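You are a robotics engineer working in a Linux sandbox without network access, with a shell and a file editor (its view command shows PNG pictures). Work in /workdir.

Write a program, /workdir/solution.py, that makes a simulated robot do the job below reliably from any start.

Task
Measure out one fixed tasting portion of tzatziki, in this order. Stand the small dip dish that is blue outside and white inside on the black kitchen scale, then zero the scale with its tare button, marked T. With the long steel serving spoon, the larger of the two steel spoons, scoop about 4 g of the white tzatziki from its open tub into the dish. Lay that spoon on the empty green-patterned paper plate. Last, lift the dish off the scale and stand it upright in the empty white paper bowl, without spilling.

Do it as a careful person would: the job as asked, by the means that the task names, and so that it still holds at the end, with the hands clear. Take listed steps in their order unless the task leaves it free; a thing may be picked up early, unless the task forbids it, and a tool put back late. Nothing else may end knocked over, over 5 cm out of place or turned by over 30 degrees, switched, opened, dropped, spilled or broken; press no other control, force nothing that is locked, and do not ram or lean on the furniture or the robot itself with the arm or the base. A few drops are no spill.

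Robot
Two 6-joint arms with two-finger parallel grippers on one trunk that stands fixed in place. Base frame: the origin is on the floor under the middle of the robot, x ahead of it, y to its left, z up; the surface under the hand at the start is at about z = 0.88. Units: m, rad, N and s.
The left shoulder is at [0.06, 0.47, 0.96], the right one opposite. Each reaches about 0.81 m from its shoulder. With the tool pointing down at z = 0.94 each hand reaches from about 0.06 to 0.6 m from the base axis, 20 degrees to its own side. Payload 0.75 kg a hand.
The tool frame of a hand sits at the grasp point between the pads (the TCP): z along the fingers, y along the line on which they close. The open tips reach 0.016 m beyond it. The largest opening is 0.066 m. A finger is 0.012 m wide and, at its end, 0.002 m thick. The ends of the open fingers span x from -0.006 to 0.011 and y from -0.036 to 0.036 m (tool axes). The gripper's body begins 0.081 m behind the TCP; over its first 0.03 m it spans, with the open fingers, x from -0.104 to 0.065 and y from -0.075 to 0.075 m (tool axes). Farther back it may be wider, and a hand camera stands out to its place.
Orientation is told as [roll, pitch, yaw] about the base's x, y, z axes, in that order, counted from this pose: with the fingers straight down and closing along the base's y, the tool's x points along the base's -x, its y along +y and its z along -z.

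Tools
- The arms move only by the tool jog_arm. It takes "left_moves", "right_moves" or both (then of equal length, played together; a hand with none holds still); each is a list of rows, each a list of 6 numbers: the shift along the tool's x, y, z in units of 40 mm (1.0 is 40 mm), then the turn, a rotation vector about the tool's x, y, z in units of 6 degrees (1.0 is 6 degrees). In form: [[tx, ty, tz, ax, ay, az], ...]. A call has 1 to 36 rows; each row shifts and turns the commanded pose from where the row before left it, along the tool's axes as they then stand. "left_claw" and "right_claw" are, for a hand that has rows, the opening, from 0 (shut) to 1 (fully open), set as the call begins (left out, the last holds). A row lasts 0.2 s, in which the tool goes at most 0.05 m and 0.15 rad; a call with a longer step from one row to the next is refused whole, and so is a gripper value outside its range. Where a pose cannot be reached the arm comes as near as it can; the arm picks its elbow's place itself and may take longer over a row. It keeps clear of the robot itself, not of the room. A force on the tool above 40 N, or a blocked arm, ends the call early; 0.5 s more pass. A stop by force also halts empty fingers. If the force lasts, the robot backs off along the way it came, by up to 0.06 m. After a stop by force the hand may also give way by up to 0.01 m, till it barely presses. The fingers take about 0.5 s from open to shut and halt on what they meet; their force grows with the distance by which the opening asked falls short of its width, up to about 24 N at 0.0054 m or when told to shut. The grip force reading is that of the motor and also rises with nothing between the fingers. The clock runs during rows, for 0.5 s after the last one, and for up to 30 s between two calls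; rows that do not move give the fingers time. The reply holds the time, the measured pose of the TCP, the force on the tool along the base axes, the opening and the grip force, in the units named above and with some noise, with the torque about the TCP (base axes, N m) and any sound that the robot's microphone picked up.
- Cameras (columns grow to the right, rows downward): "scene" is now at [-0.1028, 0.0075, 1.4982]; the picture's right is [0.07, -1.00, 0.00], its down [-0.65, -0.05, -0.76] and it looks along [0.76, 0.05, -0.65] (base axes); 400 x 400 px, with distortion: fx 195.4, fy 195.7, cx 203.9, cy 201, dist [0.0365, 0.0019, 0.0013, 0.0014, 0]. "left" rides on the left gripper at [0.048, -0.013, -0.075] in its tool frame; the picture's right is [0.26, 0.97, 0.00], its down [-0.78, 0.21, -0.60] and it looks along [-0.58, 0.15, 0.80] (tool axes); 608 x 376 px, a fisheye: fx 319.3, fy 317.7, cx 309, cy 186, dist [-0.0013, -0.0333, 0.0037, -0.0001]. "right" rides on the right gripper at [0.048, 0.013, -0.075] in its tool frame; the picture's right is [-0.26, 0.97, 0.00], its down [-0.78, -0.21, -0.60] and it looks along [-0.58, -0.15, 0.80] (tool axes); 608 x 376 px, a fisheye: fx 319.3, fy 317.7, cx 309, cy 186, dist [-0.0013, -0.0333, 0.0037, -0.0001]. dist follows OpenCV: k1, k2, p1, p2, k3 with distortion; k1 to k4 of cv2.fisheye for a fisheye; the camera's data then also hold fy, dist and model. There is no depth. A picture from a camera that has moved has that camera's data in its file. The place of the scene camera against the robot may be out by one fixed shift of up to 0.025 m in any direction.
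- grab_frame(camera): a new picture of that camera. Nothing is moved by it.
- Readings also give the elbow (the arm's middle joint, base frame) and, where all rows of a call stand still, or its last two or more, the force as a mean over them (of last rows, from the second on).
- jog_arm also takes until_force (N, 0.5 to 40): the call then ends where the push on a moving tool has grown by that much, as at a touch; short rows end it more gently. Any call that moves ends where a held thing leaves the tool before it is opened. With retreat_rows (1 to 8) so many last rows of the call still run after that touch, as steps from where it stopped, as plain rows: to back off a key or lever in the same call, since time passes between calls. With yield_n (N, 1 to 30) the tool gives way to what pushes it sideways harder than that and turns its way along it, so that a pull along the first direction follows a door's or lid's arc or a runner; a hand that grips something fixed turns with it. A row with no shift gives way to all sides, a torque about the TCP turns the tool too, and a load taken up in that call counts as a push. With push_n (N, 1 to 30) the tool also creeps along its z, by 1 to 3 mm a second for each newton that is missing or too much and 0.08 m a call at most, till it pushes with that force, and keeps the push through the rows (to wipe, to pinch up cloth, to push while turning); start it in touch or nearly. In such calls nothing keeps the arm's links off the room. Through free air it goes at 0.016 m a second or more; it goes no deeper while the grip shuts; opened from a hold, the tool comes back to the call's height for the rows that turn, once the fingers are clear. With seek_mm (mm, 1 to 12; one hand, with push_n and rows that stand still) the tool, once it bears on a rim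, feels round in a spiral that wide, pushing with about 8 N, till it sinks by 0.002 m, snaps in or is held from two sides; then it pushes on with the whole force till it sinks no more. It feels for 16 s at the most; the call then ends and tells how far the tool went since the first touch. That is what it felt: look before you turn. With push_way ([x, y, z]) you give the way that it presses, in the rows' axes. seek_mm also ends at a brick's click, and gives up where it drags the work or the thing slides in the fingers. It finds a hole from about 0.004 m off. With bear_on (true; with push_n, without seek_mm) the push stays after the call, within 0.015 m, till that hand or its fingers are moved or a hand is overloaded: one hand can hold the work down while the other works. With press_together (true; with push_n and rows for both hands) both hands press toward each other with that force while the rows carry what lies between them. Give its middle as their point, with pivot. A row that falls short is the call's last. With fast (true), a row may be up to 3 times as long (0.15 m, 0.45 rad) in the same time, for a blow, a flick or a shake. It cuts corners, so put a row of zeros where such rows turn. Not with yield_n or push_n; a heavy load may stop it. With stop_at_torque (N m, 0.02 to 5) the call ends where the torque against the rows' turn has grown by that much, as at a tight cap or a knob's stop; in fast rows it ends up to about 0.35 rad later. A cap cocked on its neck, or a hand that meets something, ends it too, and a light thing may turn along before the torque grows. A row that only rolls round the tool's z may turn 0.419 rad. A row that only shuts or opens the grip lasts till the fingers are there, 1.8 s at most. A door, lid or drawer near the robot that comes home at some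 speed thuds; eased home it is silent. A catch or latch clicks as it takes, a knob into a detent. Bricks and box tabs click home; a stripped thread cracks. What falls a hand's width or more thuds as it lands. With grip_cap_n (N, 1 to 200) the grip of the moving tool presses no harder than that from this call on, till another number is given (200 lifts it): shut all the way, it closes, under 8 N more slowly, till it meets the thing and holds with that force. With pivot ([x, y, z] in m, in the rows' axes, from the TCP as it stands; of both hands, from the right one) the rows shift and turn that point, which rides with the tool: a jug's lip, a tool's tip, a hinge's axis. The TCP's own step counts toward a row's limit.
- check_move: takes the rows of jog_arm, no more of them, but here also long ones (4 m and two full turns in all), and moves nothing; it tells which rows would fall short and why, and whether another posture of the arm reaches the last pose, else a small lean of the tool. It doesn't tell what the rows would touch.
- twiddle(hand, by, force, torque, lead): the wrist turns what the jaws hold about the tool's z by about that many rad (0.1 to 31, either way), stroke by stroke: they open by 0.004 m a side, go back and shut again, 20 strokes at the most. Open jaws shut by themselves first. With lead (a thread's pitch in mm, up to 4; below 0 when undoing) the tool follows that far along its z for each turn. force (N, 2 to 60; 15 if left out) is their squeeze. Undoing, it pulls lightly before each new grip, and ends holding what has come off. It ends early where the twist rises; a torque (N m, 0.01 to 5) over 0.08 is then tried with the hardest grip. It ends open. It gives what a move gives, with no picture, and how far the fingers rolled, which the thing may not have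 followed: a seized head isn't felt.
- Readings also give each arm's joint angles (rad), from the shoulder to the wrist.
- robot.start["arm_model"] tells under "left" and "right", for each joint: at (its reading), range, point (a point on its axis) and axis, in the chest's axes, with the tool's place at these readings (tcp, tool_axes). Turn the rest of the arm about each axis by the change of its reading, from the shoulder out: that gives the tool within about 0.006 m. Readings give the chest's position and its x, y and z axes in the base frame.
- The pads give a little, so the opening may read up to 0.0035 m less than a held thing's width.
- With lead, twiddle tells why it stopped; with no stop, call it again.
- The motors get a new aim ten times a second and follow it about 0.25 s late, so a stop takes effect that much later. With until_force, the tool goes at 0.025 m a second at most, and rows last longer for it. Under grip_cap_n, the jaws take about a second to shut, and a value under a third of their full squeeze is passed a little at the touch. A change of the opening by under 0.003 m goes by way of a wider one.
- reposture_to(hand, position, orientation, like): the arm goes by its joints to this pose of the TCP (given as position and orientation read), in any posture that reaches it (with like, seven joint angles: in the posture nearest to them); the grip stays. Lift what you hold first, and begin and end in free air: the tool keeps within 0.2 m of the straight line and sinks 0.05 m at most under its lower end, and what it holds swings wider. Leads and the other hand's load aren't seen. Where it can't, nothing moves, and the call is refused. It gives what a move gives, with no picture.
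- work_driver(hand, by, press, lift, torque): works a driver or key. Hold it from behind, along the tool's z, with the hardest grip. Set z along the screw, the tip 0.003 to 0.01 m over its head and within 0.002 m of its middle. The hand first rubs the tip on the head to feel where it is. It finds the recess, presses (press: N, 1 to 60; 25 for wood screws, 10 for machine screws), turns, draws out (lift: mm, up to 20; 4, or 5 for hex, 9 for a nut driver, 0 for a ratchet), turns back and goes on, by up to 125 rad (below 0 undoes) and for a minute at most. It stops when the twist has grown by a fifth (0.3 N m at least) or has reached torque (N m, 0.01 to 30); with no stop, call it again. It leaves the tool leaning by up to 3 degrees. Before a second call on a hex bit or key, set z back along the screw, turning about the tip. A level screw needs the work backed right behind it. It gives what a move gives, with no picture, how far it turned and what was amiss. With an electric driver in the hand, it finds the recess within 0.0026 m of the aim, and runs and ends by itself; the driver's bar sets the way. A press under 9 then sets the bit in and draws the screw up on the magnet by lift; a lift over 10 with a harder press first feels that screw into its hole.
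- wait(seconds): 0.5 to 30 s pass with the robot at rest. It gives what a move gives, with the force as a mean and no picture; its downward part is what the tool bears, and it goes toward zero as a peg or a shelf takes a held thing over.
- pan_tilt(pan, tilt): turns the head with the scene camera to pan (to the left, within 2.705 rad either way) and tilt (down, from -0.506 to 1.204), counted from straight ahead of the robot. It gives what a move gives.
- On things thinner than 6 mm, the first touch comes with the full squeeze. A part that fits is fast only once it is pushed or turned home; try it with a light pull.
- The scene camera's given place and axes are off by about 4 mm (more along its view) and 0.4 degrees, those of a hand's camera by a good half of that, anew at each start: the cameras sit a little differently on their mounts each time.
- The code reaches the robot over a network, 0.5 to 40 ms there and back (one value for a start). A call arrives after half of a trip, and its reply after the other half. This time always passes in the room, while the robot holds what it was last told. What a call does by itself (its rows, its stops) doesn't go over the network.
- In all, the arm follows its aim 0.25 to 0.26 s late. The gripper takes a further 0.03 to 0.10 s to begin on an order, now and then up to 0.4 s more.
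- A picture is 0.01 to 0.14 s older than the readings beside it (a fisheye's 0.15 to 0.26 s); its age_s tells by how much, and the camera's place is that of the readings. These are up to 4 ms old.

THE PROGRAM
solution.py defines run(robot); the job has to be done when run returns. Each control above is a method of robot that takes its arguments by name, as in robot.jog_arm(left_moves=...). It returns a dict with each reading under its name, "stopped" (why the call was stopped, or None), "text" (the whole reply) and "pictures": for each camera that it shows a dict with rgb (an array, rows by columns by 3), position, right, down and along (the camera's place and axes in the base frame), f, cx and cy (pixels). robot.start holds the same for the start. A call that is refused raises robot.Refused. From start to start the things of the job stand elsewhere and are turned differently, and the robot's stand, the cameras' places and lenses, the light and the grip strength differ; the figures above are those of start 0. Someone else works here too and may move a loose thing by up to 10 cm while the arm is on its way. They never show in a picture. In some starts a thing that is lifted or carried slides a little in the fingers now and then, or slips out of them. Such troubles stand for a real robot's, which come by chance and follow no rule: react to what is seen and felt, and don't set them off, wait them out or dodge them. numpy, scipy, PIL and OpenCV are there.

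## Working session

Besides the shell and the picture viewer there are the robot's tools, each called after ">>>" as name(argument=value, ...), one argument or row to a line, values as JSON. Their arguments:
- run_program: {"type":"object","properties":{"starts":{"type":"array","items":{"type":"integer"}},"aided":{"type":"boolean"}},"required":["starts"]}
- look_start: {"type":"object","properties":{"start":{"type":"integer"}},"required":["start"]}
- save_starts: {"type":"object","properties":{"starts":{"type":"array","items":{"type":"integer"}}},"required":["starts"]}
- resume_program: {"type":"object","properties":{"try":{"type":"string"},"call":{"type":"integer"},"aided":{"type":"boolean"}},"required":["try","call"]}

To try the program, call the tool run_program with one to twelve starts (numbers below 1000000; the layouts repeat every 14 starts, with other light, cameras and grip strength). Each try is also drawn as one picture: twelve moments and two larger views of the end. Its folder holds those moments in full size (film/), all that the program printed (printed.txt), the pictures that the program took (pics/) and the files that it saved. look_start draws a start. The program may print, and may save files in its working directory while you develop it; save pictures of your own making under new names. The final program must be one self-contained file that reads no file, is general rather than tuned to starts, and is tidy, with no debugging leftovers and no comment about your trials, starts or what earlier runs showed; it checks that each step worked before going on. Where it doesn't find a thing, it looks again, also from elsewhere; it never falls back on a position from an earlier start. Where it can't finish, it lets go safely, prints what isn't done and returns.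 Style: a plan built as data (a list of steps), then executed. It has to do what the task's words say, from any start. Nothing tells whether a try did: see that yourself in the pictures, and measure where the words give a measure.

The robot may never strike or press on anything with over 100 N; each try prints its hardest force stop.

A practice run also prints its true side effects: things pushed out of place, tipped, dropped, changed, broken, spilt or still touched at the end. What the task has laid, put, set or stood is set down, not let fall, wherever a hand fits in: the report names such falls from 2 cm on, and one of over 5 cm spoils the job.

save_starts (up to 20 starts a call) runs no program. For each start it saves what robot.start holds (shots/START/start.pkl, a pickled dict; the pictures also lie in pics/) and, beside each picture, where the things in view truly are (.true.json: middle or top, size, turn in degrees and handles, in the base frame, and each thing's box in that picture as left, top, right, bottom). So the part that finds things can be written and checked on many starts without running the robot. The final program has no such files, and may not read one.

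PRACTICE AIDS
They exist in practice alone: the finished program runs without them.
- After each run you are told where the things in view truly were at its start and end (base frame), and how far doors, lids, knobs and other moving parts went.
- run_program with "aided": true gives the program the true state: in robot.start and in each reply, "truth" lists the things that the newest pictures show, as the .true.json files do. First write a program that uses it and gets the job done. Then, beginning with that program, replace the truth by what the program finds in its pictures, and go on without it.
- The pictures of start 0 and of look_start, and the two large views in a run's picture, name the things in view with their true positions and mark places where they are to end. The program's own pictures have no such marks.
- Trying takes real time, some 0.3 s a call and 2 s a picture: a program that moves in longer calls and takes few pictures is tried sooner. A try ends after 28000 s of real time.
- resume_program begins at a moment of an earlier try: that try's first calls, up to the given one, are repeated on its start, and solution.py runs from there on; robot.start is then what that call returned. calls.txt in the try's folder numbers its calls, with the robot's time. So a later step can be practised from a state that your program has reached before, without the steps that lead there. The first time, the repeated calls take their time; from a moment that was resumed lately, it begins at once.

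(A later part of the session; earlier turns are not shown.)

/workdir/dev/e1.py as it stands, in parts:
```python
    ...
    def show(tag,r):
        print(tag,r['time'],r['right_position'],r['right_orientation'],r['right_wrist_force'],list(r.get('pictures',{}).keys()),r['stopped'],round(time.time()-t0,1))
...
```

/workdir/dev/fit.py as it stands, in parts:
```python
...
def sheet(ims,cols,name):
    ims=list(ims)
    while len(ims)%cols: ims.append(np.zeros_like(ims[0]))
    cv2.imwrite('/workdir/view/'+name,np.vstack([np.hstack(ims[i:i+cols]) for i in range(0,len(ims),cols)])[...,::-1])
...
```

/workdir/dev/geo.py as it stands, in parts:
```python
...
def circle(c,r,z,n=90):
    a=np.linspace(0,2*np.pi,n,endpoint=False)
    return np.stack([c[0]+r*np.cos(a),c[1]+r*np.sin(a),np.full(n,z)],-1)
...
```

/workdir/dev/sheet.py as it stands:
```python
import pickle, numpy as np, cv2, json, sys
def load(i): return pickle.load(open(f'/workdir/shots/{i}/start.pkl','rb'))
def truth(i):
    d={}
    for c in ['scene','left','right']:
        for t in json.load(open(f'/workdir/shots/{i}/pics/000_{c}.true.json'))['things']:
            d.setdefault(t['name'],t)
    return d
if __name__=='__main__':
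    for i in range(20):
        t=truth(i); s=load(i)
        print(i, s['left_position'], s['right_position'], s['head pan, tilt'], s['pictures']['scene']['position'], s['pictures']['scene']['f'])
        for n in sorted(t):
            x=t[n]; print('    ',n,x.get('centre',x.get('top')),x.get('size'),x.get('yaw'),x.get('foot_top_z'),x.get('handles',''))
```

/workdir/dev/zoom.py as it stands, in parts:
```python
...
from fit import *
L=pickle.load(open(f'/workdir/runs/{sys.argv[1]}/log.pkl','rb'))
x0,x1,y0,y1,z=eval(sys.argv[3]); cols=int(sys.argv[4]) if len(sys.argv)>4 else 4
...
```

```bash
mkdir -p /workdir/dev/src; cd /workdir/dev/src; cat > a_base.py <<'E'
import itertools

import cv2
import numpy as np

HANDS = ("left", "right")
TABLE = 0.88
UP = np.array([0.0, 0.0, 1.0])


class Trouble(Exception):
    """A step did not work."""


# ---------------------------------------------------------------- poses (4 x 4 matrices)

def unit(v):
    return v / (np.linalg.norm(v, axis=-1, keepdims=True) + 1e-12)


def turn(vector):
    return cv2.Rodrigues(np.array(vector, float))[0]


def about(axis, degrees):
    return turn(np.eye(3)["xyz".index(axis)] * np.radians(degrees))


def pose(rotation=np.eye(3), position=(0, 0, 0)):
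    matrix = np.eye(4)
    matrix[:3, :3], matrix[:3, 3] = rotation, position
    return matrix


def pose_of_axes(axes, position):
    u, _, v = np.linalg.svd(np.array(axes, float).T)
    return pose(u @ v, position)


def inverse(frame):
    return pose(frame[:3, :3].T, -frame[:3, :3].T @ frame[:3, 3])


def carry(frame, points):
    return np.asarray(points) @ frame[:3, :3].T + frame[:3, 3]


def shifted(frame, shift):
    return pose(frame[:3, :3], frame[:3, 3] + shift)


def nudged(frame, twist):
    """The frame turned about its own origin by twist[:3] and shifted by twist[3:]."""
    return pose(turn(twist[:3]) @ frame[:3, :3], frame[:3, 3] + twist[3:])


def twist_between(start, end):
    rotation = cv2.Rodrigues(end[:3, :3] @ start[:3, :3].T)[0].ravel()
    return np.r_[rotation, end[:3, 3] - start[:3, 3]]


def bearing(vector):
    return np.degrees(np.arctan2(vector[1], vector[0]))


def spread(degrees, metres):
    """Standard deviations of a twist."""
    return np.r_[np.radians(degrees) * np.ones(3), np.array(metres) * np.ones(3)]


class Chain:
    """Kinematics of one arm, from the model that the robot gives."""

    def __init__(self, model, chest):
        self.used = [i for i, axis in enumerate(model["axis"]) if any(axis)]
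        self.home = np.array(model["at"])[self.used]
        self.limits = np.array(model["range"])[self.used].T
        self.points = np.array(model["point"])[self.used] + chest
        self.axes = unit(np.array(model["axis"])[self.used])
        self.tool = pose_of_axes(model["tool_axes"], np.array(model["tcp"]) + chest)

    def forward(self, joints):
        """The tool's pose, and a point on and the direction of each joint's axis."""
        frame, points, axes = np.eye(4), [], []
        for point, axis, angle in zip(self.points, self.axes, joints - self.home):
            points.append(carry(frame, point))
            axes.append(frame[:3, :3] @ axis)
            rotation = turn(axis * angle)
            frame = frame @ pose(rotation, point - rotation @ point)
        return frame @ self.tool, np.array(points), np.array(axes)

    def solve(self, goal, joints):
        """Joint angles near the given ones that reach the goal, or None."""
        weights = np.array([0.2, 0.2, 0.2, 1, 1, 1])
        for _ in range(30):
            tool, points, axes = self.forward(joints)
            error = twist_between(tool, goal) * weights
            if np.linalg.norm(error) < 1e-4:
                return joints
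            slope = (np.hstack([axes, np.cross(axes, tool[:3, 3] - points)]) * weights).T
            step = np.linalg.solve(slope.T @ slope + 1e-5 * np.eye(6), slope.T @ error)
            joints = np.clip(joints + step * min(1, 0.4 / np.abs(step).max()), *self.limits)
        return None
E
cat > b_shapes.py <<'E'


# ---------------------------------------------------------------- what the things look like
# Sizes are in mm, from the middle of a thing's foot; x runs away from its user.

BRIGHT, DARK, SHINY = 1, -1, 0


def rings(*radii_and_heights, at=(0, 0)):
    angles = np.linspace(0, 2 * np.pi, 96, endpoint=False)
    return np.vstack([np.c_[at[0] + r * np.cos(angles), at[1] + r * np.sin(angles), np.full(96, z)]
                      for r, z in radii_and_heights]) / 1000


def slab(middle, half_x, half_y, corner, *heights):
    return np.vstack([rings(*[(corner, z) for z in heights],
                            at=(middle + i * (half_x - corner), j * (half_y - corner)))
                      for i in (-1, 1) for j in (-1, 1)])


def resampled(line, lengths, count):
    """Evenly spaced points of a polyline, and its direction at them."""
    along = np.r_[0, np.cumsum(lengths)]
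    at = np.linspace(0, along[-1], count + 1)
    marks = np.stack([np.interp(at, along, column) for column in line.T], 1)
    middles = np.stack([np.interp((at[1:] + at[:-1]) / 2, along, column) for column in line.T], 1)
    return middles, np.diff(marks, axis=0)


class Solid:
    """A convex part: its outline is the hull of a cloud of points."""

    def __init__(self, tone, count, cloud):
        self.tone, self.count, self.cloud = tone, count, cloud

    def outline(self, eye):
        ahead = unit(self.cloud.mean(0) - eye)
        right = unit(np.cross(ahead, [0.01, 0.02, 1]))
        seen = (self.cloud - eye) @ np.array([right, np.cross(ahead, right), ahead]).T
        flat = seen[:, :2] / np.maximum(seen[:, 2:], 0.005)
        ring = cv2.convexHull(np.float32(flat * 1000), returnPoints=False).ravel()
        ring = np.r_[ring, ring[0]]
        points, ways = resampled(self.cloud[ring], np.linalg.norm(np.diff(flat[ring], axis=0), axis=1), self.count)
        return points, unit(np.cross(ways, points - eye))


class Edge:
    """A part's edge, given as a polyline with the part on its left as seen from above."""

    def __init__(self, tone, count, line):
        self.tone, self.count, self.line = tone, count, np.array(line) / 1000

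    def outline(self, eye):
        points, ways = resampled(self.line, np.linalg.norm(np.diff(self.line, axis=0), axis=1), self.count)
        return points, unit(np.cross(ways, eye - points))


def spoon_bowl():
    cloud = []
    for shrink, height in ((1, 16), (0.85, 9), (0.6, 3.5), (0.3, 0.8)):
        cloud.append(rings((shrink, height)) * [40, 28.5, 1] + [0.094, 0, 0])
    return np.vstack(cloud)


def spoon_handle():
    side = np.array([(-134, 2, 1), (-131, 6, 1), (-125, 7.5, 1), (-110, 7.5, 2), (-90, 7, 3.5), (-70, 6.3, 6),
                     (-50, 5.6, 9), (-30, 5, 12), (0, 4.2, 16), (30, 3.5, 21), (50, 3.5, 20)])
    return np.vstack([side[::-1], side * [1, -1, 1]])


def finger_edges():
    line = np.array([(14, 45, -14), (9.5, 34, 16), (0, 33, 16), (-6, 33, -14)], float)
    return [Edge(DARK, 30, line), Edge(DARK, 30, line[::-1] * [1, -1, 1])]


SHAPES = {
    "plate": [Solid(BRIGHT, 120, rings((128, 22.5)))],
    "bowl": [Solid(BRIGHT, 100, rings((89.3, 37), (85, 41.5), (58, 0)))],
    "tub": [Solid(BRIGHT, 80, rings((55, 66), (47, 0)))],
    "dish": [Solid(BRIGHT, 80, rings((41.5, 29)))],
    "scale": [Solid(DARK, 70, slab(0, 110, 85, 10, 2, 18)), Solid(BRIGHT, 40, slab(-86, 12.5, 31, 1, 18.3))],
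    "spoon": [Solid(SHINY, 36, spoon_bowl()), Edge(SHINY, 70, spoon_handle())],
    "left fingers": finger_edges(),
    "right fingers": finger_edges(),
}
THINGS = ("plate", "bowl", "tub", "dish", "scale", "spoon")
ROUND = ("plate", "bowl", "tub", "dish")

# Pixels that a hand's own fingers cover in the left camera, shut and open.
FINGER_COVER = np.array([
    [[(311, 117), (195, 164), (110, 150), (55, 376), (290, 376), (305, 150)],
     [(311, 117), (452, 218), (535, 235), (600, 376), (305, 376), (305, 150)]],
    [[(206, 94), (50, 139), (-20, 150), (-60, 376), (98, 376), (203, 124)],
     [(409, 142), (560, 241), (620, 262), (680, 376), (426, 376), (398, 166)]]])
FULL_OPENING = 0.066


def outline(name, frame):
    """Points, outward normals and tones of a thing's outline, in its own axes; frame is its pose in the camera."""
    parts = [part.outline(inverse(frame)[:3, 3]) for part in SHAPES[name]]
    tones = np.concatenate([np.full(part.count, part.tone) for part in SHAPES[name]])
    return np.vstack([p[0] for p in parts]), np.vstack([p[1] for p in parts]), tones
E
cat > c_picture.py <<'E'


# ---------------------------------------------------------------- finding outlines in a picture

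class Sighting:
    """A thing's pose in a camera; misfit + weights @ (twist from that pose) is white noise."""

    def __init__(self, name, frame, weights, misfit, support):
        self.name, self.frame, self.weights, self.misfit, self.support = name, frame, weights, misfit, support


class Picture:
    DIRECTIONS = 12

    def __init__(self, data):
        self.data = data
        self.rgb = cv2.GaussianBlur(np.float32(data["rgb"]), (0, 0), 0.6)
        self.white = self.rgb.min(2)
        self.height, self.width = self.white.shape
        self.free = np.zeros(self.white.shape, np.uint8)
        radius = 330 if data["model"] == "fisheye" else 1000
        cv2.circle(self.free, (round(data["cx"]), round(data["cy"])), radius, 1, -1)
        cv2.rectangle(self.free, (0, 0), (self.width - 1, self.height - 1), 0, 5)
        level = np.log(cv2.GaussianBlur(self.white, (0, 0), 0.6) + 15)
        self.slope = np.dstack([cv2.Sobel(level, cv2.CV_32F, 1 - i, i, scale=1 / 8) for i in (0, 1)])
        self.distances = None
        self.random = np.random.default_rng(0)

    def pixels(self, points):
        """Where points given in the camera's axes show."""
        x, y, z = np.moveaxis(points, -1, 0)
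        k = self.data["dist"]
        if self.data["model"] == "fisheye":
            radius = np.hypot(x, y) + 1e-9
            angle = np.arctan2(radius, z)
            s = np.minimum(angle * angle, 2)
            gain = angle * (1 + s * (k[0] + s * (k[1] + s * (k[2] + s * k[3])))) / radius
            x, y = x * gain, y * gain
        else:
            x, y = x / np.maximum(z, 0.05), y / np.maximum(z, 0.05)
            s = x * x + y * y
            gain = 1 + s * (k[0] + s * (k[1] + s * k[4]))
            x, y = (x * gain + 2 * k[2] * x * y + k[3] * (s + 2 * x * x),
                    y * gain + 2 * k[3] * x * y + k[2] * (s + 2 * y * y))
        return np.stack([self.data["f"] * x + self.data["cx"], self.data["fy"] * y + self.data["cy"]], -1)

    def cells(self, pixels):
        return (np.clip(pixels[..., 1] + 0.5, 0, self.height - 1).astype(int),
                np.clip(pixels[..., 0] + 0.5, 0, self.width - 1).astype(int))

    @staticmethod
    def sample(image, pixels):
        grid = np.float32(pixels).reshape(len(pixels), -1, 2)
        values = cv2.remap(image, grid, None, cv2.INTER_LINEAR, borderMode=cv2.BORDER_REPLICATE)
        return values.reshape(pixels.shape[:-1] + image.shape[2:])

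    def cover_fingers(self, hand, opening):
        shut, wide = FINGER_COVER
        for corners in shut + (wide - shut) * opening / FULL_OPENING:
            if hand == "right":
                corners[:, 0] = 2 * self.data["cx"] - corners[:, 0]
            cv2.fillPoly(self.free, [np.int32(corners)], 0)
            cv2.polylines(self.free, [np.int32(corners)], True, 0, 14)

    def cover_link(self, start, end, radius):
        for point in np.linspace(start, end, 12):
            distance = np.linalg.norm(point)
            if point[2] > 0.3 * distance > 0.3 * radius:
                middle = np.int32(self.pixels(point)).tolist()
                cv2.circle(self.free, middle, int(self.data["f"] * radius / distance), 0, -1)

    def in_view(self, name, frame):
        """The share of a thing's outline that the camera can see."""
        return self.free[self.cells(self.pixels(carry(frame, outline(name, frame)[0])))].mean()

    def edge_distances(self):
        """For each direction, the distance to the nearest edge that darkens that way; then the same for either way."""
        if self.distances is None:
            gx, gy = np.moveaxis(np.int16(self.slope * 1000), -1, 0)
            edges = cv2.Canny(gx.copy(), gy.copy(), 30, 50, L2gradient=True) > 0
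            rows, columns = np.nonzero(edges)
            angles = np.arctan2(-1.0 * gy[edges], -1.0 * gx[edges])
            maps = []
            for direction in np.arange(self.DIRECTIONS) * 2 * np.pi / self.DIRECTIONS:
                chosen = np.cos(angles - direction) > 0.88
                blank = np.ones(edges.shape, np.uint8)
                blank[rows[chosen], columns[chosen]] = 0
                maps.append(cv2.distanceTransform(blank, cv2.DIST_L2, 3))
            maps = np.array(maps)
            self.distances = np.vstack([maps, np.minimum(maps, np.roll(maps, self.DIRECTIONS // 2, 0))])
        return self.distances

    def scores(self, name, frame, twists, slack):
        """How well the outline meets edges within slack pixels, for each twist of the frame."""
        points, normals, tones = (part[::3] for part in outline(name, frame))
        arms = np.float32(np.vstack([points, points + 3e-4 * normals]) @ frame[:3, :3].T)
        result = []
        for batch in np.array_split(np.float32(twists), 1 + len(twists) // 4000):
            angle = np.linalg.norm(batch[:, None, :3], axis=2, keepdims=True) + 1e-9
            axis = batch[:, None, :3] / angle
            swung = np.cross(axis, arms)
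            moved = arms + np.sin(angle) * swung + (1 - np.cos(angle)) * np.cross(axis, swung)
            on, off = np.split(self.pixels(moved + batch[:, None, 3:] + np.float32(frame[:3, 3])), 2, axis=1)
            way = np.arctan2(off[..., 1] - on[..., 1], off[..., 0] - on[..., 0]) + np.pi * (tones == DARK)
            layer = np.rint(way * self.DIRECTIONS / (2 * np.pi)).astype(int) % self.DIRECTIONS
            cells = self.cells(on)
            near = self.edge_distances()[(layer + self.DIRECTIONS * (tones == SHINY), *cells)]
            result.append(np.where(self.free[cells], np.maximum(0, 1 - (near / slack) ** 2), 0.3).mean(1))
        return np.concatenate(result)

    def slopes(self, frame, points):
        """Pixels moved per unit of twist, for each point."""
        base = self.pixels(carry(frame, points))
        return np.stack([self.pixels(carry(nudged(frame, step), points)) - base for step in 1e-5 * np.eye(6)], -1) / 1e-5

    def edges_near(self, name, frame, reach):
        """The outline's points, their slopes across it, their offsets to an edge, and which are seen and matched."""
        points, normals, tones = outline(name, frame)
        at = self.pixels(carry(frame, points))
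        across = unit(self.pixels(carry(frame, points + 1e-4 * normals)) - at)
        steps = np.arange(-reach - 1.5, reach + 1.51, 0.5)
        values = self.sample(self.white, at[:, None] + across[:, None] * steps[:, None])
        fall = values[:, :-4] - values[:, 4:]
        fall = np.where(tones[:, None] == SHINY, np.abs(fall), fall * tones[:, None])
        peaks = (fall[:, 1:-1] >= fall[:, :-2]) & (fall[:, 1:-1] > fall[:, 2:])
        best = np.argmax(fall[:, 1:-1] * peaks * np.exp(-(steps[3:-3] / reach) ** 2), 1)
        each = np.arange(len(at))
        before, top, after = (fall[each, best + i] for i in range(3))
        offsets = steps[best + 3] + 0.25 * np.clip((after - before) / (2 * top - before - after + 1e-6), -1, 1)
        slope = self.sample(self.slope, at + across * offsets[:, None])
        square_on = np.abs(np.sum(slope * across, 1)) > np.maximum(0.025, 0.85 * np.linalg.norm(slope, axis=1))
        seen = self.free[self.cells(at)] > 0
        matched = seen & square_on & peaks[each, best] & (top > 0)
        return np.einsum("ni,nik->nk", across, self.slopes(frame, points)), offsets, tones, seen, matched

    def fit(self, name, expected, root, guess):
        """Snaps the outline onto edges, from guess; root maps white noise to twists around the expected pose."""
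        blur = np.hypot(0.35, 0.0003 * self.data["f"] / np.linalg.norm(expected[:3, 3]))
        for reach in (4, 3, 3, 2, 2):
            frame = nudged(expected, root @ guess)
            slopes, offsets, tones, seen, matched = self.edges_near(name, frame, reach * max(1, blur))
            noise = blur * np.where(tones == SHINY, 1.6, 1)
            weights = matched / noise / np.sqrt(1 + (offsets / noise / reach) ** 2) / np.sqrt(len(tones) / 20)
            rows = np.c_[0.3 * tones, slopes, -offsets] * weights[:, None]
            reduced = np.linalg.qr(np.vstack([rows, np.eye(8)[0]]), mode="r")[1:7, 1:]
            gain = reduced[:, :6] @ root
            guess = guess - np.linalg.solve(gain.T @ gain + np.eye(6), gain.T @ reduced[:, 6] + guess)
        support = np.sum(matched & (np.abs(offsets) < 2.5 * noise)) / max(seen.sum(), 0.4 * len(seen))
        return Sighting(name, frame, reduced[:, :6], reduced[:, 6], support)

    def find(self, name, expected, covariance):
        """The best match of a thing's outline within the given uncertainty around its expected pose."""
        root = np.linalg.cholesky(covariance + 1e-12 * np.eye(6))
        points = outline(name, expected)[0]
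        moves = self.slopes(expected, points).reshape(-1, 6) @ root / np.sqrt(len(points))
        _, sizes, ways = np.linalg.svd(moves, full_matrices=False)
        guesses = self.random.normal(size=(int(np.clip(8 * sizes[0] * sizes[1], 600, 5000)), 6)) * 1.3
        for slack in (10, 6, 3.5, 2):
            if slack < max(4, sizes[0]):
                merit = self.scores(name, expected, guesses @ root.T, slack) - 0.004 * np.sum(guesses ** 2, 1)
                kept = guesses[np.argsort(-merit)[:25]]
                scatter = self.random.normal(size=(600, 6)) * np.minimum(0.5, 0.35 * slack / sizes) @ ways
                guesses = np.vstack([kept, np.repeat(kept, 24, 0) + scatter])
        return self.fit(name, expected, root, kept[0])
E
cat > d_world.py <<'E'


# ---------------------------------------------------------------- where everything is

class World:
    """A Kalman filter over the things' poses, the cameras' mounts and the errors of the joint readings."""

    JOINT_BIAS = np.radians([1.6, 1.3, 1.5, 2.6, 2.6, 2.8])
    JOINT_PLAY = np.radians([0.3, 0.4, 0.45, 0.6, 0.6, 0.6])
    RESTING = spread([0.2, 0.2, 0], [0, 0, 0.0005])

    def __init__(self, start):
        self.chains = {hand: Chain(start["arm_model"][hand], start["chest position"]) for hand in HANDS}
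        self.errors = {f"{hand} {kind}": np.zeros(6) for hand in HANDS for kind in ("bias", "play")}
        names = [*self.errors, *SHAPES, "scene camera", "left camera", "right camera"]
        self.block = {name: slice(6 * i, 6 * i + 6) for i, name in enumerate(names)}
        self.covariance = np.zeros((6 * len(names), 6 * len(names)))
        self.parent, self.local, self.joints, self.opening = {}, {}, {}, {}
        self.read(start)
        self.set_scene_camera(start["pictures"]["scene"])
        for hand in HANDS:
            self.forget(f"{hand} bias", self.JOINT_BIAS)
            self.forget(f"{hand} play", self.JOINT_PLAY)
            mount = inverse(self.pose(hand)) @ self.given_pose(start["pictures"][hand])
            self.place(f"{hand} camera", mount, spread(0.3, 0.002), hand)
            self.place(f"{hand} fingers", np.eye(4), spread(0.05, 0.0002), hand)

    @staticmethod
    def given_pose(data):
        return pose_of_axes([data["right"], data["down"], data["along"]], data["position"])

    def set_scene_camera(self, data):
        self.place("scene camera", self.given_pose(data), spread(0.4, 0.011))

    def forget(self, name, deviations):
        block = self.block[name]
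        self.covariance[block], self.covariance[:, block] = 0, 0
        self.loosen(name, deviations)

    def loosen(self, name, deviations):
        self.covariance[self.block[name], self.block[name]] += np.diag(deviations ** 2)

    def place(self, name, frame, deviations, parent=None):
        self.parent[name], self.local[name] = parent, frame
        self.forget(name, deviations)

    def stand(self, name, frame, height, within):
        """Notes that a thing rests upright near this pose, at the given height."""
        yaw = 0 if name in ROUND else 1.5 * within / 0.003
        self.place(name, pose(about("z", bearing(frame[:3, 0])), [*frame[:2, 3], height]),
                   self.RESTING + spread([0, 0, yaw], [within, within, 0]))

    def read(self, reply):
        """Takes in new readings; the play of an arm's joints is the less known the farther it has moved."""
        for hand in HANDS:
            joints = np.array(reply[f"{hand}_joint angles"])[self.chains[hand].used]
            travel = np.linalg.norm(joints - self.joints.get(hand, joints))
            if travel > 0.003:
                keep, name = np.exp(-travel / 1.2), f"{hand} play"
                self.errors[name] *= keep
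                self.covariance[self.block[name]] *= keep
                self.covariance[:, self.block[name]] *= keep
                self.loosen(name, self.JOINT_PLAY * np.sqrt(1 - keep ** 2))
            self.joints[hand], self.opening[hand] = joints, reply[f"{hand}_width"]

    def joint_error(self, hand):
        return self.errors[f"{hand} bias"] + self.errors[f"{hand} play"]

    def links(self, hand):
        return self.chains[hand].forward(self.joints[hand] + self.joint_error(hand))

    def pose(self, name):
        if name in HANDS:
            return self.links(name)[0]
        return self.pose(self.parent[name]) @ self.local[name] if name else np.eye(4)

    def position(self, name, point=(0, 0, 0)):
        return carry(self.pose(name), point)

    def motion(self, name, point):
        """The twist of a frame at a point, per unit of each error in the filter."""
        slope = np.zeros((6, len(self.covariance)))
        if name in HANDS:
            _, points, axes = self.links(name)
            for kind in ("bias", "play"):
                slope[:, self.block[f"{name} {kind}"]] = np.hstack([axes, np.cross(axes, point - points)]).T
        elif name:
            slope = self.motion(self.parent[name], point)
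            axes = self.pose(self.parent[name])[:3, :3].T
            slope[:, self.block[name]] = np.block([[axes, np.cross(axes, point - self.position(name))],
                                                   [0 * axes, axes]]).T
        return slope

    def relative(self, name, base):
        """A frame's pose in another one, and its twist there per unit of each error."""
        origin, back = self.position(name), inverse(self.pose(base))
        slope = np.kron(np.eye(2), back[:3, :3]) @ (self.motion(name, origin) - self.motion(base, origin))
        return back @ self.pose(name), slope

    def equations(self, sightings, camera):
        slopes, misfits = [], []
        for sighting in sightings:
            frame, slope = self.relative(sighting.name, camera)
            slopes.append(sighting.weights @ slope)
            misfits.append(sighting.misfit + sighting.weights @ twist_between(sighting.frame, frame))
        slopes = np.vstack(slopes)
        return slopes, np.concatenate(misfits), slopes @ self.covariance @ slopes.T + np.eye(len(slopes))

    def agreeing(self, sightings, camera):
        """Those of the sightings that fit best with each other and with what is known."""
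        if not sightings:
            return []
        _, misfit, scatter = self.equations(sightings, camera)

        def merit(chosen):
            rows = np.repeat(chosen, 6)
            surprise = misfit[rows] @ np.linalg.solve(scatter[rows][:, rows], misfit[rows])
            return sum(30 * s.support for s in itertools.compress(sightings, chosen)) - surprise

        return list(itertools.compress(sightings, max(itertools.product((False, True), repeat=len(sightings)), key=merit)))

    def fuse(self, sightings, camera):
        if not sightings:
            return
        total = np.zeros(len(self.covariance))
        for _ in range(3):
            slope, misfit, scatter = self.equations(sightings, camera)
            gain = np.linalg.solve(scatter, slope @ self.covariance).T
            step = gain @ (slope @ total - misfit) - total
            total += step
            for name in self.errors:
                self.errors[name] += step[self.block[name]]
            for name in self.local:
                self.local[name] = nudged(self.local[name], step[self.block[name]])
        self.covariance -= gain @ slope @ self.covariance
        self.covariance = (self.covariance + self.covariance.T) / 2

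    def picture(self, data, view):
        """The picture, with the parts marked that the robot itself covers."""
        picture, back = Picture(data), inverse(self.pose(f"{view} camera"))
        for hand in HANDS:
            if hand == view:
                picture.cover_fingers(hand, self.opening[hand])
                continue
            tool, points, _ = self.links(hand)
            body = carry(tool, [(0, -0.05, -0.1), (0, 0.05, -0.1), (0, 0, -0.07), (0, 0, 0)])
            for start, end, radius in ((points[1], points[2], 0.045), (points[2], points[4], 0.04),
                                       (points[4], body[2], 0.04), (body[0], body[1], 0.035), (body[2], body[3], 0.015)):
                picture.cover_link(carry(back, start), carry(back, end), radius)
        return picture

    def sight(self, picture, name, camera):
        frame, slope = self.relative(name, camera)
        if picture.in_view(name, frame) > 0.3:
            sighting = picture.find(name, frame, slope @ self.covariance @ slope.T)
            if sighting.support > 0.55:
                return sighting
        return None

    def observe(self, picture, view, names):
        """Takes in a picture; gives the sightings of those things that are where they were expected."""
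        camera, found = f"{view} camera", {}
        for _ in range(2):
            sightings = [self.sight(picture, name, camera) for name in names if name in self.local and name not in found]
            agreeing = self.agreeing([s for s in sightings if s], camera)
            self.fuse(agreeing, camera)
            found.update({s.name: s for s in agreeing})
            if not agreeing:
                break
        return found

    def search(self, picture, view, name, middle, reach, height=TABLE):
        """Looks for a resting thing anywhere within reach (x, y) of middle and notes it; gives its sighting."""
        camera = f"{view} camera"
        eye, back = self.position(camera), inverse(self.pose(camera))
        middle = np.array([*middle[:2], height])
        step = 3 * np.linalg.norm(middle - eye) / picture.data["f"]
        step = max(step, np.sqrt(reach[0] * reach[1]) / 55)
        shifts = np.array(list(itertools.product(*(np.arange(-r, r, step) for r in reach), [0])))
        if name in ROUND:
            yaws = np.radians(bearing((middle + shifts - eye).T) - bearing(middle - eye))
        else:
            turns = np.arange(-np.pi, np.pi, max(step, 0.009) / 0.09)
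            yaws, shifts = np.repeat(turns, len(shifts)), np.tile(shifts, (len(turns), 1))
        twists = np.c_[yaws[:, None] * back[:3, 2], shifts @ back[:3, :3].T]
        slack = 1.2 * step * picture.data["f"] / np.linalg.norm(middle - eye)
        scores = picture.scores(name, back @ pose(position=middle), twists, slack)
        before = dict(self.local), dict(self.parent), self.covariance.copy()
        candidates = []
        for _ in range(8):
            best = np.argmax(scores)
            frame = pose(turn(yaws[best] * UP), middle + shifts[best])
            scores[np.linalg.norm(shifts - shifts[best], axis=1) < 2.5 * step] = 0
            self.stand(name, frame, height, step)
            sighting = self.sight(picture, name, camera)
            if sighting and picture.resembles(name, sighting.frame):
                candidates.append(sighting)
        self.local, self.parent, self.covariance = before
        best = max(candidates, key=lambda s: s.support, default=None)
        if best is None or best.support < 0.6:
            return None
        self.stand(name, self.pose(camera) @ best.frame, height, 0.03)
        self.fuse([best], camera)
        return best
E
cat >> c_picture.py <<'E'

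    def resembles(self, name, frame):
        return True
E
cd /workdir; cat > dev/off.py <<'E'
import sys,pickle,time,glob
sys.path.insert(0,'/workdir/dev')
src=''.join(open(f).read() for f in sorted(glob.glob('/workdir/dev/src/[a-y]_*.py')))
exec(compile(src,'SRC','exec'))
open('/tmp/src.py','w').write(src)
from sheet import load,truth
from fit import sheet
np.set_printoptions(precision=2,suppress=True,linewidth=200)
NAMES={'plate':'paper plate','bowl':'paper bowl','tub':'tzatziki tub','dish':'dip dish','scale':'kitchen scale','spoon':'serving spoon'}
def true_pose(n,t):
    c=np.array(t['centre']); yaw=t['yaw']+(90 if n=='scale' else 0)
    if n=='spoon' and t.get('tilt'):
        R=about('z',yaw)@about('y',t['tilt']); return pose(R,c-R@[0,0,.0105])
    z=t['foot_top_z'][0]+.001 if 'foot_top_z' in t and n=='dish' and c[2]>.9 else TABLE
    if n=='dish': z=c[2]-.015
    return pose(about('z',yaw),[c[0],c[1],z])
def draw(w,pic,view,found={},z=1,names=None):
    im=cv2.resize(pic.data['rgb'],None,fx=z,fy=z,interpolation=cv2.INTER_CUBIC)
    m=cv2.resize(pic.free,None,fx=z,fy=z,interpolation=cv2.INTER_NEAREST)
    im[m==0]=(im[m==0]*.8+np.array([0,0,30])).astype(np.uint8)
    for n in names or THINGS:
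        if n not in w.local: continue
        f=w.relative(n,view+' camera')[0]
        for u in pic.pixels(carry(f,outline(n,f)[0])):
            if np.abs(u).max()<3000: cv2.circle(im,tuple(int(round((v+.5)*z-.5)) for v in u),1,(0,255,0) if n in found else (255,0,0),-1)
    return im
E
cat > dev/u1.py <<'E'
from off import *
ims=[]
for i in eval(sys.argv[1]):
    s=load(i); T=truth(i); w=World(s); pic=w.picture(s['pictures']['scene'],'scene'); t0=time.time(); out=[]; F={}
    for n in THINGS:
        r=w.search(pic,'scene',n,(.5,0),(.3,.6))
        if r: F[n]=r
    for n in THINGS:
        if n in F:
            e=twist_between(true_pose(n,T[NAMES[n]]),w.pose(n)); out.append(f"{n} {F[n].support:.2f} ({e[3]*1000:.0f},{e[4]*1000:.0f}"+(f",{np.degrees(e[2]):.0f})" if n not in ROUND else ')'))
        else: out.append(n+' --')
    print(i,'%.1fs'%(time.time()-t0),' '.join(out),(w.position('scene camera')-s['pictures']['scene']['position'])*1000)
    ims.append(draw(w,pic,'scene',F,3)[300:840,210:1020])
sheet(ims[:6],2,'a.png')
E
cd dev; python3 u1.py "range(8)"
```

```text
0 2.2s plate 0.92 (11,1) bowl 0.95 (14,3) tub 1.00 (14,3) dish 1.00 (14,3) scale 0.71 (13,2,-1) spoon 0.74 (-93,-198,96) [-0.47  0.88  2.06]
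1 1.3s plate 1.00 (16,1) bowl 1.00 (22,3) tub 0.83 (22,4) dish 1.00 (21,4) scale 0.72 (23,7,1) spoon 0.74 (117,-736,-178) [-0.5   0.35 -0.28]
2 1.2s plate 1.00 (-28,-1) bowl 1.00 (-22,3) tub -- dish 1.00 (-22,2) scale 0.70 (-24,4,-1) spoon 0.76 (-26,4,1) [-0.13  0.62  7.14]
3 1.7s plate 1.00 (-18,1) bowl 1.00 (-14,4) tub 0.68 (-15,4) dish 1.00 (-15,4) scale 0.73 (-16,4,0) spoon 0.85 (-14,3,0) [-0.59  0.44  2.14]
4 1.4s plate 1.00 (-14,-14) bowl 1.00 (-11,-14) tub -- dish 1.00 (-11,-14) scale 0.73 (-11,-13,-0) spoon 0.89 (258,401,-63) [-1.14  0.51  1.76]
5 1.4s plate 1.00 (-9,3) bowl 1.00 (-4,2) tub -- dish 1.00 (-5,4) scale 0.80 (-4,4,-0) spoon 0.78 (-10,5,-1) [-0.96  0.05  3.09]
6 1.3s plate 1.00 (-12,15) bowl 1.00 (-3,19) tub 0.95 (-7,21) dish 1.00 (-5,20) scale 0.79 (-4,21,-0) spoon 0.72 (40,22,0) [-0.28  0.05 -1.5 ]
7 2.0s plate 1.00 (-7,14) bowl 1.00 (-3,12) tub 0.78 (-2,16) dish 1.00 (-3,14) scale 0.80 (-2,15,-0) spoon 0.85 (540,509,147) [-2.06  0.17  3.5 ]
```

View /workdir/view/a.png

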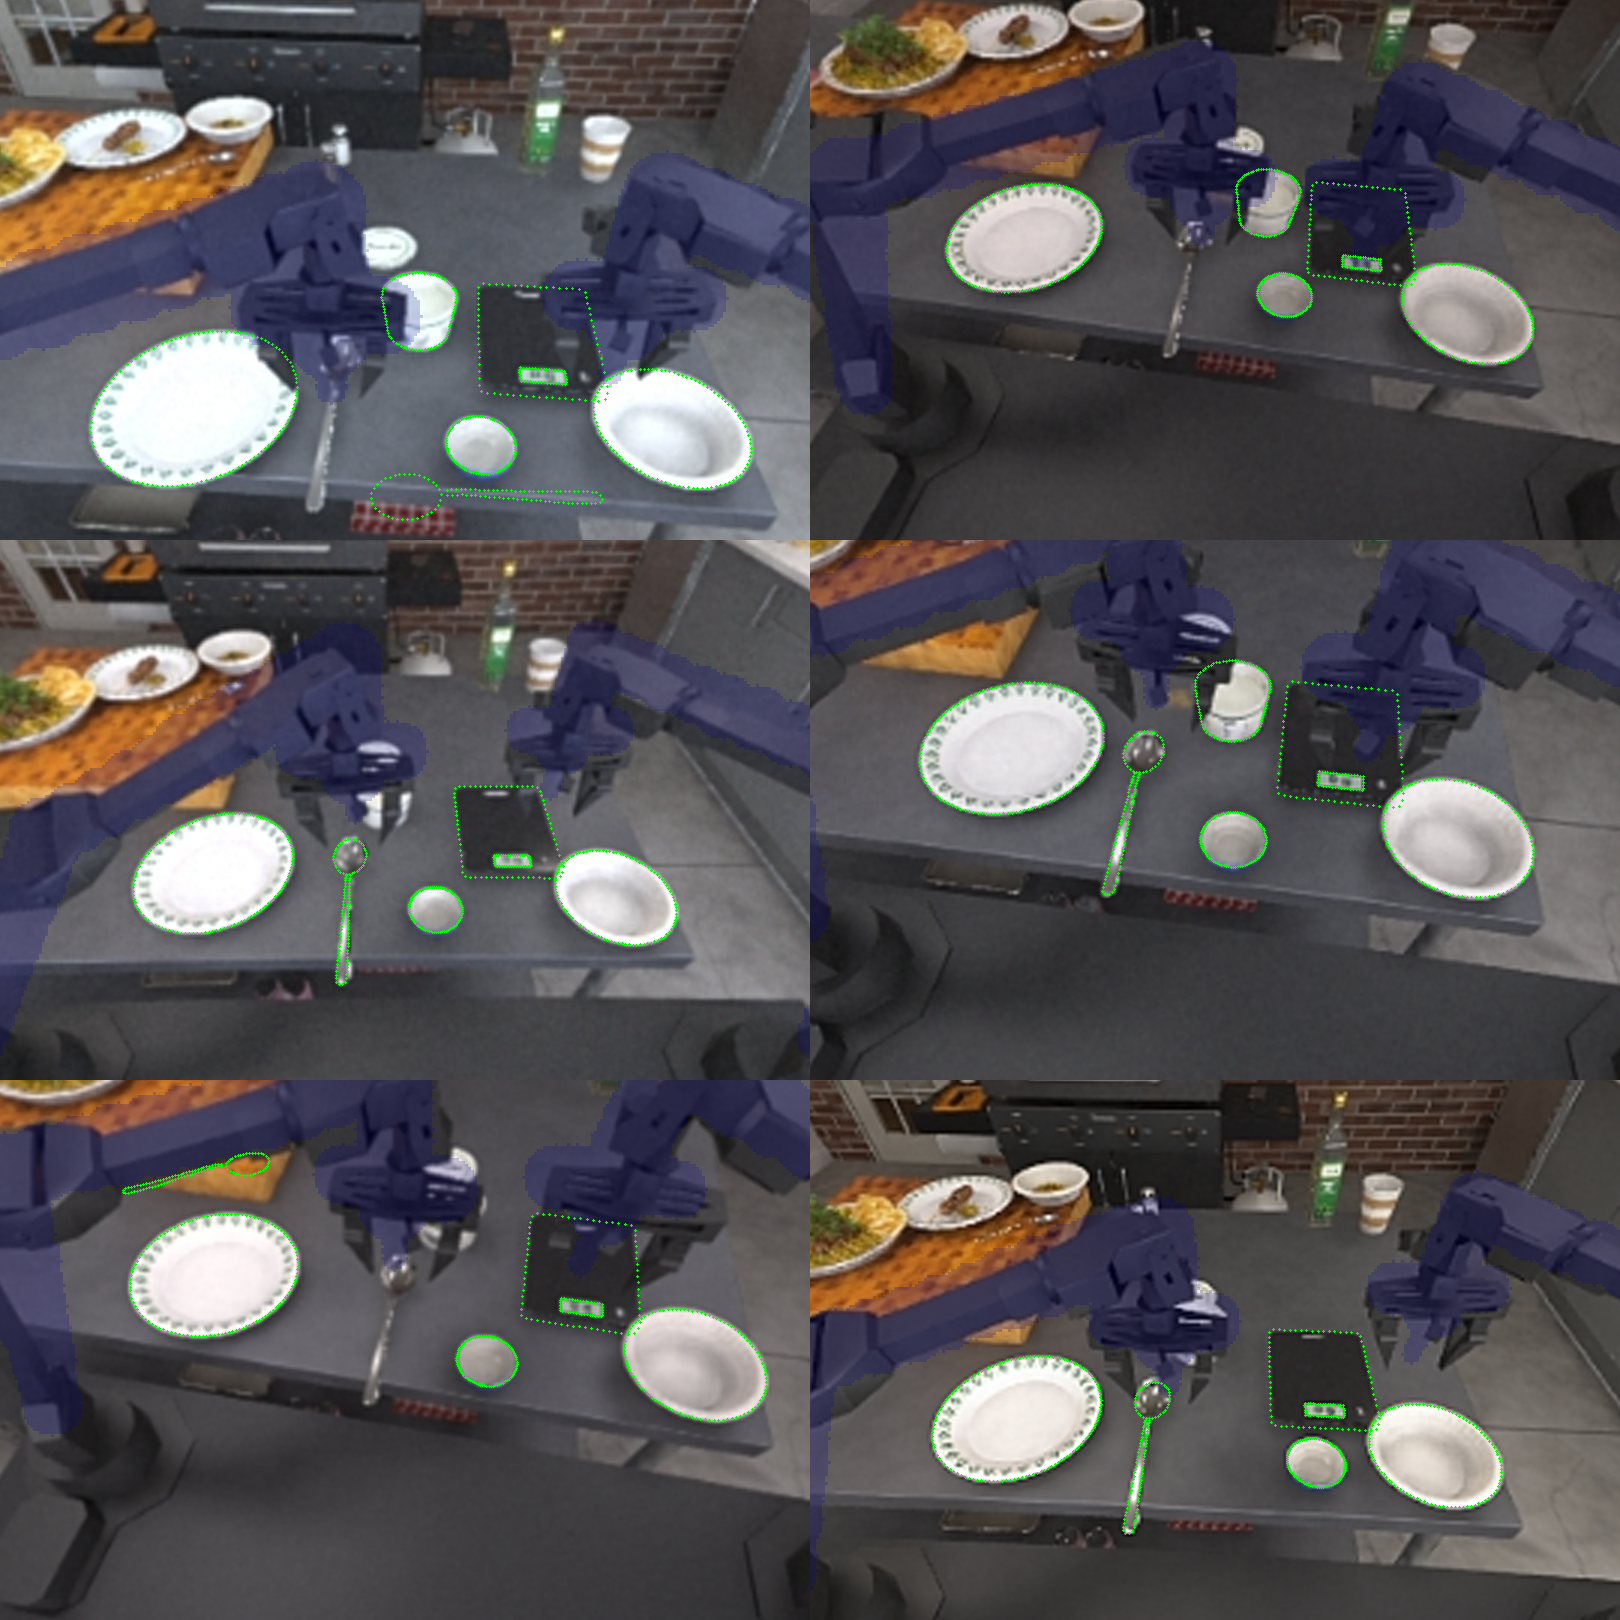

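```bash
cd /workdir/dev; cat > u2.py <<'E'
from off import *
L=pickle.load(open(f'/workdir/runs/{sys.argv[1]}/log.pkl','rb'))
w=World(L[0]); T={t['name']:t for r in L[:3] for t in r.get('truth') or []}
T={**truth(int(sys.argv[1].split('start')[1])),**T}
for n in THINGS: w.stand(n,true_pose(n,T[NAMES[n]]),TABLE,.001)
ims=[]
for i,r in enumerate(L[1:],1):
    w.read(r); v,d=list(r['pictures'].items())[0]
    t0=time.time(); pic=w.picture(d,v); p0=w.pose(v+' camera')
    vis={n:pic.in_view(n,w.relative(n,v+' camera')[0]) for n in THINGS}
    F=w.observe(pic,v,THINGS); e=twist_between(p0,w.pose(v+' camera'))
    print(i,v,'%.2fs'%(time.time()-t0),' '.join(f"{n}:{F[n].support:.2f}" if n in F else f"[{n} {vis[n]:.1f}]" for n in THINGS if vis[n]>.3 or n in F),np.degrees(e[:3]),e[3:]*1000)
    im=draw(w,pic,v,F)
    if v!='scene': cv2.putText(im,str(i),(5,20),0,.6,(255,255,0),2); ims.append(im)
for k in w.errors: print(k,np.degrees(w.errors[k]))
sheet([ims[i] for i in eval(sys.argv[2])],3,'a.png')
E
python3 u2.py 003_start1 "range(0,24,2)"
```

```text
1 right 0.28s bowl:0.85 tub:0.89 dish:1.00 scale:0.79 spoon:0.59 [-2.79 -1.75  2.14] [ 0.83 -1.93 -3.1 ]
2 right 0.11s bowl:0.80 tub:0.77 dish:0.98 scale:0.81 [-0.1  -0.11 -0.12] [ 0.61 -0.03 -0.8 ]
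3 right 0.09s tub:0.97 dish:1.00 scale:0.77 [-0.08 -0.06  0.13] [-0.3  -0.06  0.91]
4 right 0.14s tub:0.96 dish:1.00 scale:0.72 spoon:0.61 [-0.47 -0.06 -0.27] [1.06 0.77 0.75]
5 right 0.13s tub:0.89 dish:1.00 scale:0.66 spoon:0.76 [0.01 0.07 0.01] [ 2.29 -1.67  0.51]
6 right 0.08s bowl:1.00 scale:0.71 [ 0.62 -0.08 -0.38] [-0.81  0.53  0.47]
7 right 0.09s bowl:1.00 scale:0.73 [ 0.16  0.19 -0.11] [-0.48 -0.52 -0.38]
8 right 0.07s scale:0.79 [-0.07  0.07  0.15] [-0.05 -0.96  0.36]
9 right 0.11s bowl:1.00 tub:0.94 [scale 0.7] [-0.08 -0.65  0.86] [ 1.12 -3.23 -1.76]
10 right 0.10s tub:0.82 dish:1.00 scale:0.65 [ 0.17  0.71 -0.23] [-0.64  1.   -0.94]
11 right 0.09s dish:0.91 scale:0.83 [-2.31  3.23 -0.45] [-1.7  -0.06 -8.93]
12 right 0.09s [bowl 0.8] dish:0.91 [ 0.62 -0.43 -0.25] [0.87 1.17 1.8 ]
13 right 0.09s [bowl 0.7] dish:0.82 [ 0.1  -0.17 -0.14] [0.43 0.22 0.2 ]
14 right 0.11s tub:0.89 dish:1.00 scale:0.81 spoon:0.78 [ 0.04 -0.3   0.2 ] [-0.31  0.49  2.36]
15 right 0.13s [bowl 0.6] tub:0.75 dish:0.99 scale:0.87 spoon:0.68 [ 0.31 -0.02  0.11] [ 0.51 -0.75  1.49]
16 scene 0.11s plate:0.93 bowl:1.00 tub:1.00 dish:1.00 scale:0.83 spoon:0.77 [-0.22  0.75 -0.21] [-18.72  -1.12   8.78]
17 left 0.22s plate:1.00 tub:1.00 dish:1.00 scale:0.62 spoon:0.91 [-0.41  1.21 -0.63] [-2.3   4.65 -0.27]
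18 left 0.12s tub:0.97 dish:1.00 spoon:0.88 [-0.2  -0.11  0.29] [-0.37 -0.37 -0.22]
19 left 0.07s spoon:0.85 [-0.23 -0.1   0.09] [ 0.84 -0.65 -0.29]
20 left 0.11s tub:0.88 dish:1.00 spoon:0.73 [-0.07 -0.26  0.49] [ 1.5  -0.37 -2.66]
21 left 0.07s spoon:0.81 [ 0.06 -0.15 -0.37] [0.19 0.56 0.22]
22 left 0.14s bowl:0.69 tub:0.98 dish:1.00 [scale 1.0] spoon:0.78 [0.28 0.18 0.25] [1.38 3.67 4.35]
23 left 0.11s bowl:0.76 dish:1.00 scale:0.58 spoon:0.93 [ 0.11 -0.11 -0.11] [ 1.65 -2.45  1.73]
24 left 0.12s tub:0.97 dish:0.97 scale:0.63 spoon:0.93 [-0.05  0.41 -0.43] [ 0.36  0.07 -1.3 ]
25 left 0.08s tub:0.97 dish:1.00 [-0.04 -0.04 -0.34] [0.73 0.22 0.37]
26 left 0.11s tub:1.00 dish:1.00 [scale 0.3] [-0.05  0.05 -0.62] [0.36 2.65 2.95]
27 left 0.10s tub:0.95 dish:1.00 [scale 0.3] [ 0.06  0.29 -0.1 ] [ 0.6  -1.16 -3.03]
28 left 0.13s bowl:0.69 tub:0.95 dish:1.00 scale:0.58 [0.16 0.02 0.15] [ 1.87 -1.04 -0.17]
29 left 0.12s bowl:0.60 tub:1.00 scale:0.79 [-0.08  0.05 -0.12] [-0.88 -0.46 -0.94]
30 left 0.15s plate:0.90 bowl:0.91 tub:1.00 dish:1.00 scale:0.73 spoon:0.86 [-0.03  0.19 -0.27] [-1.14  0.83  0.17]
left bias [-0.68 -0.3   0.54  1.03  0.08 -0.81]
left play [ 0.09 -0.07  0.12  0.18 -0.01 -0.17]
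right bias [ 0.24  0.86 -0.85 -2.61  2.17 -1.95]
right play [-0.02 -0.06 -0.04  0.02 -0.   -0.05]
```

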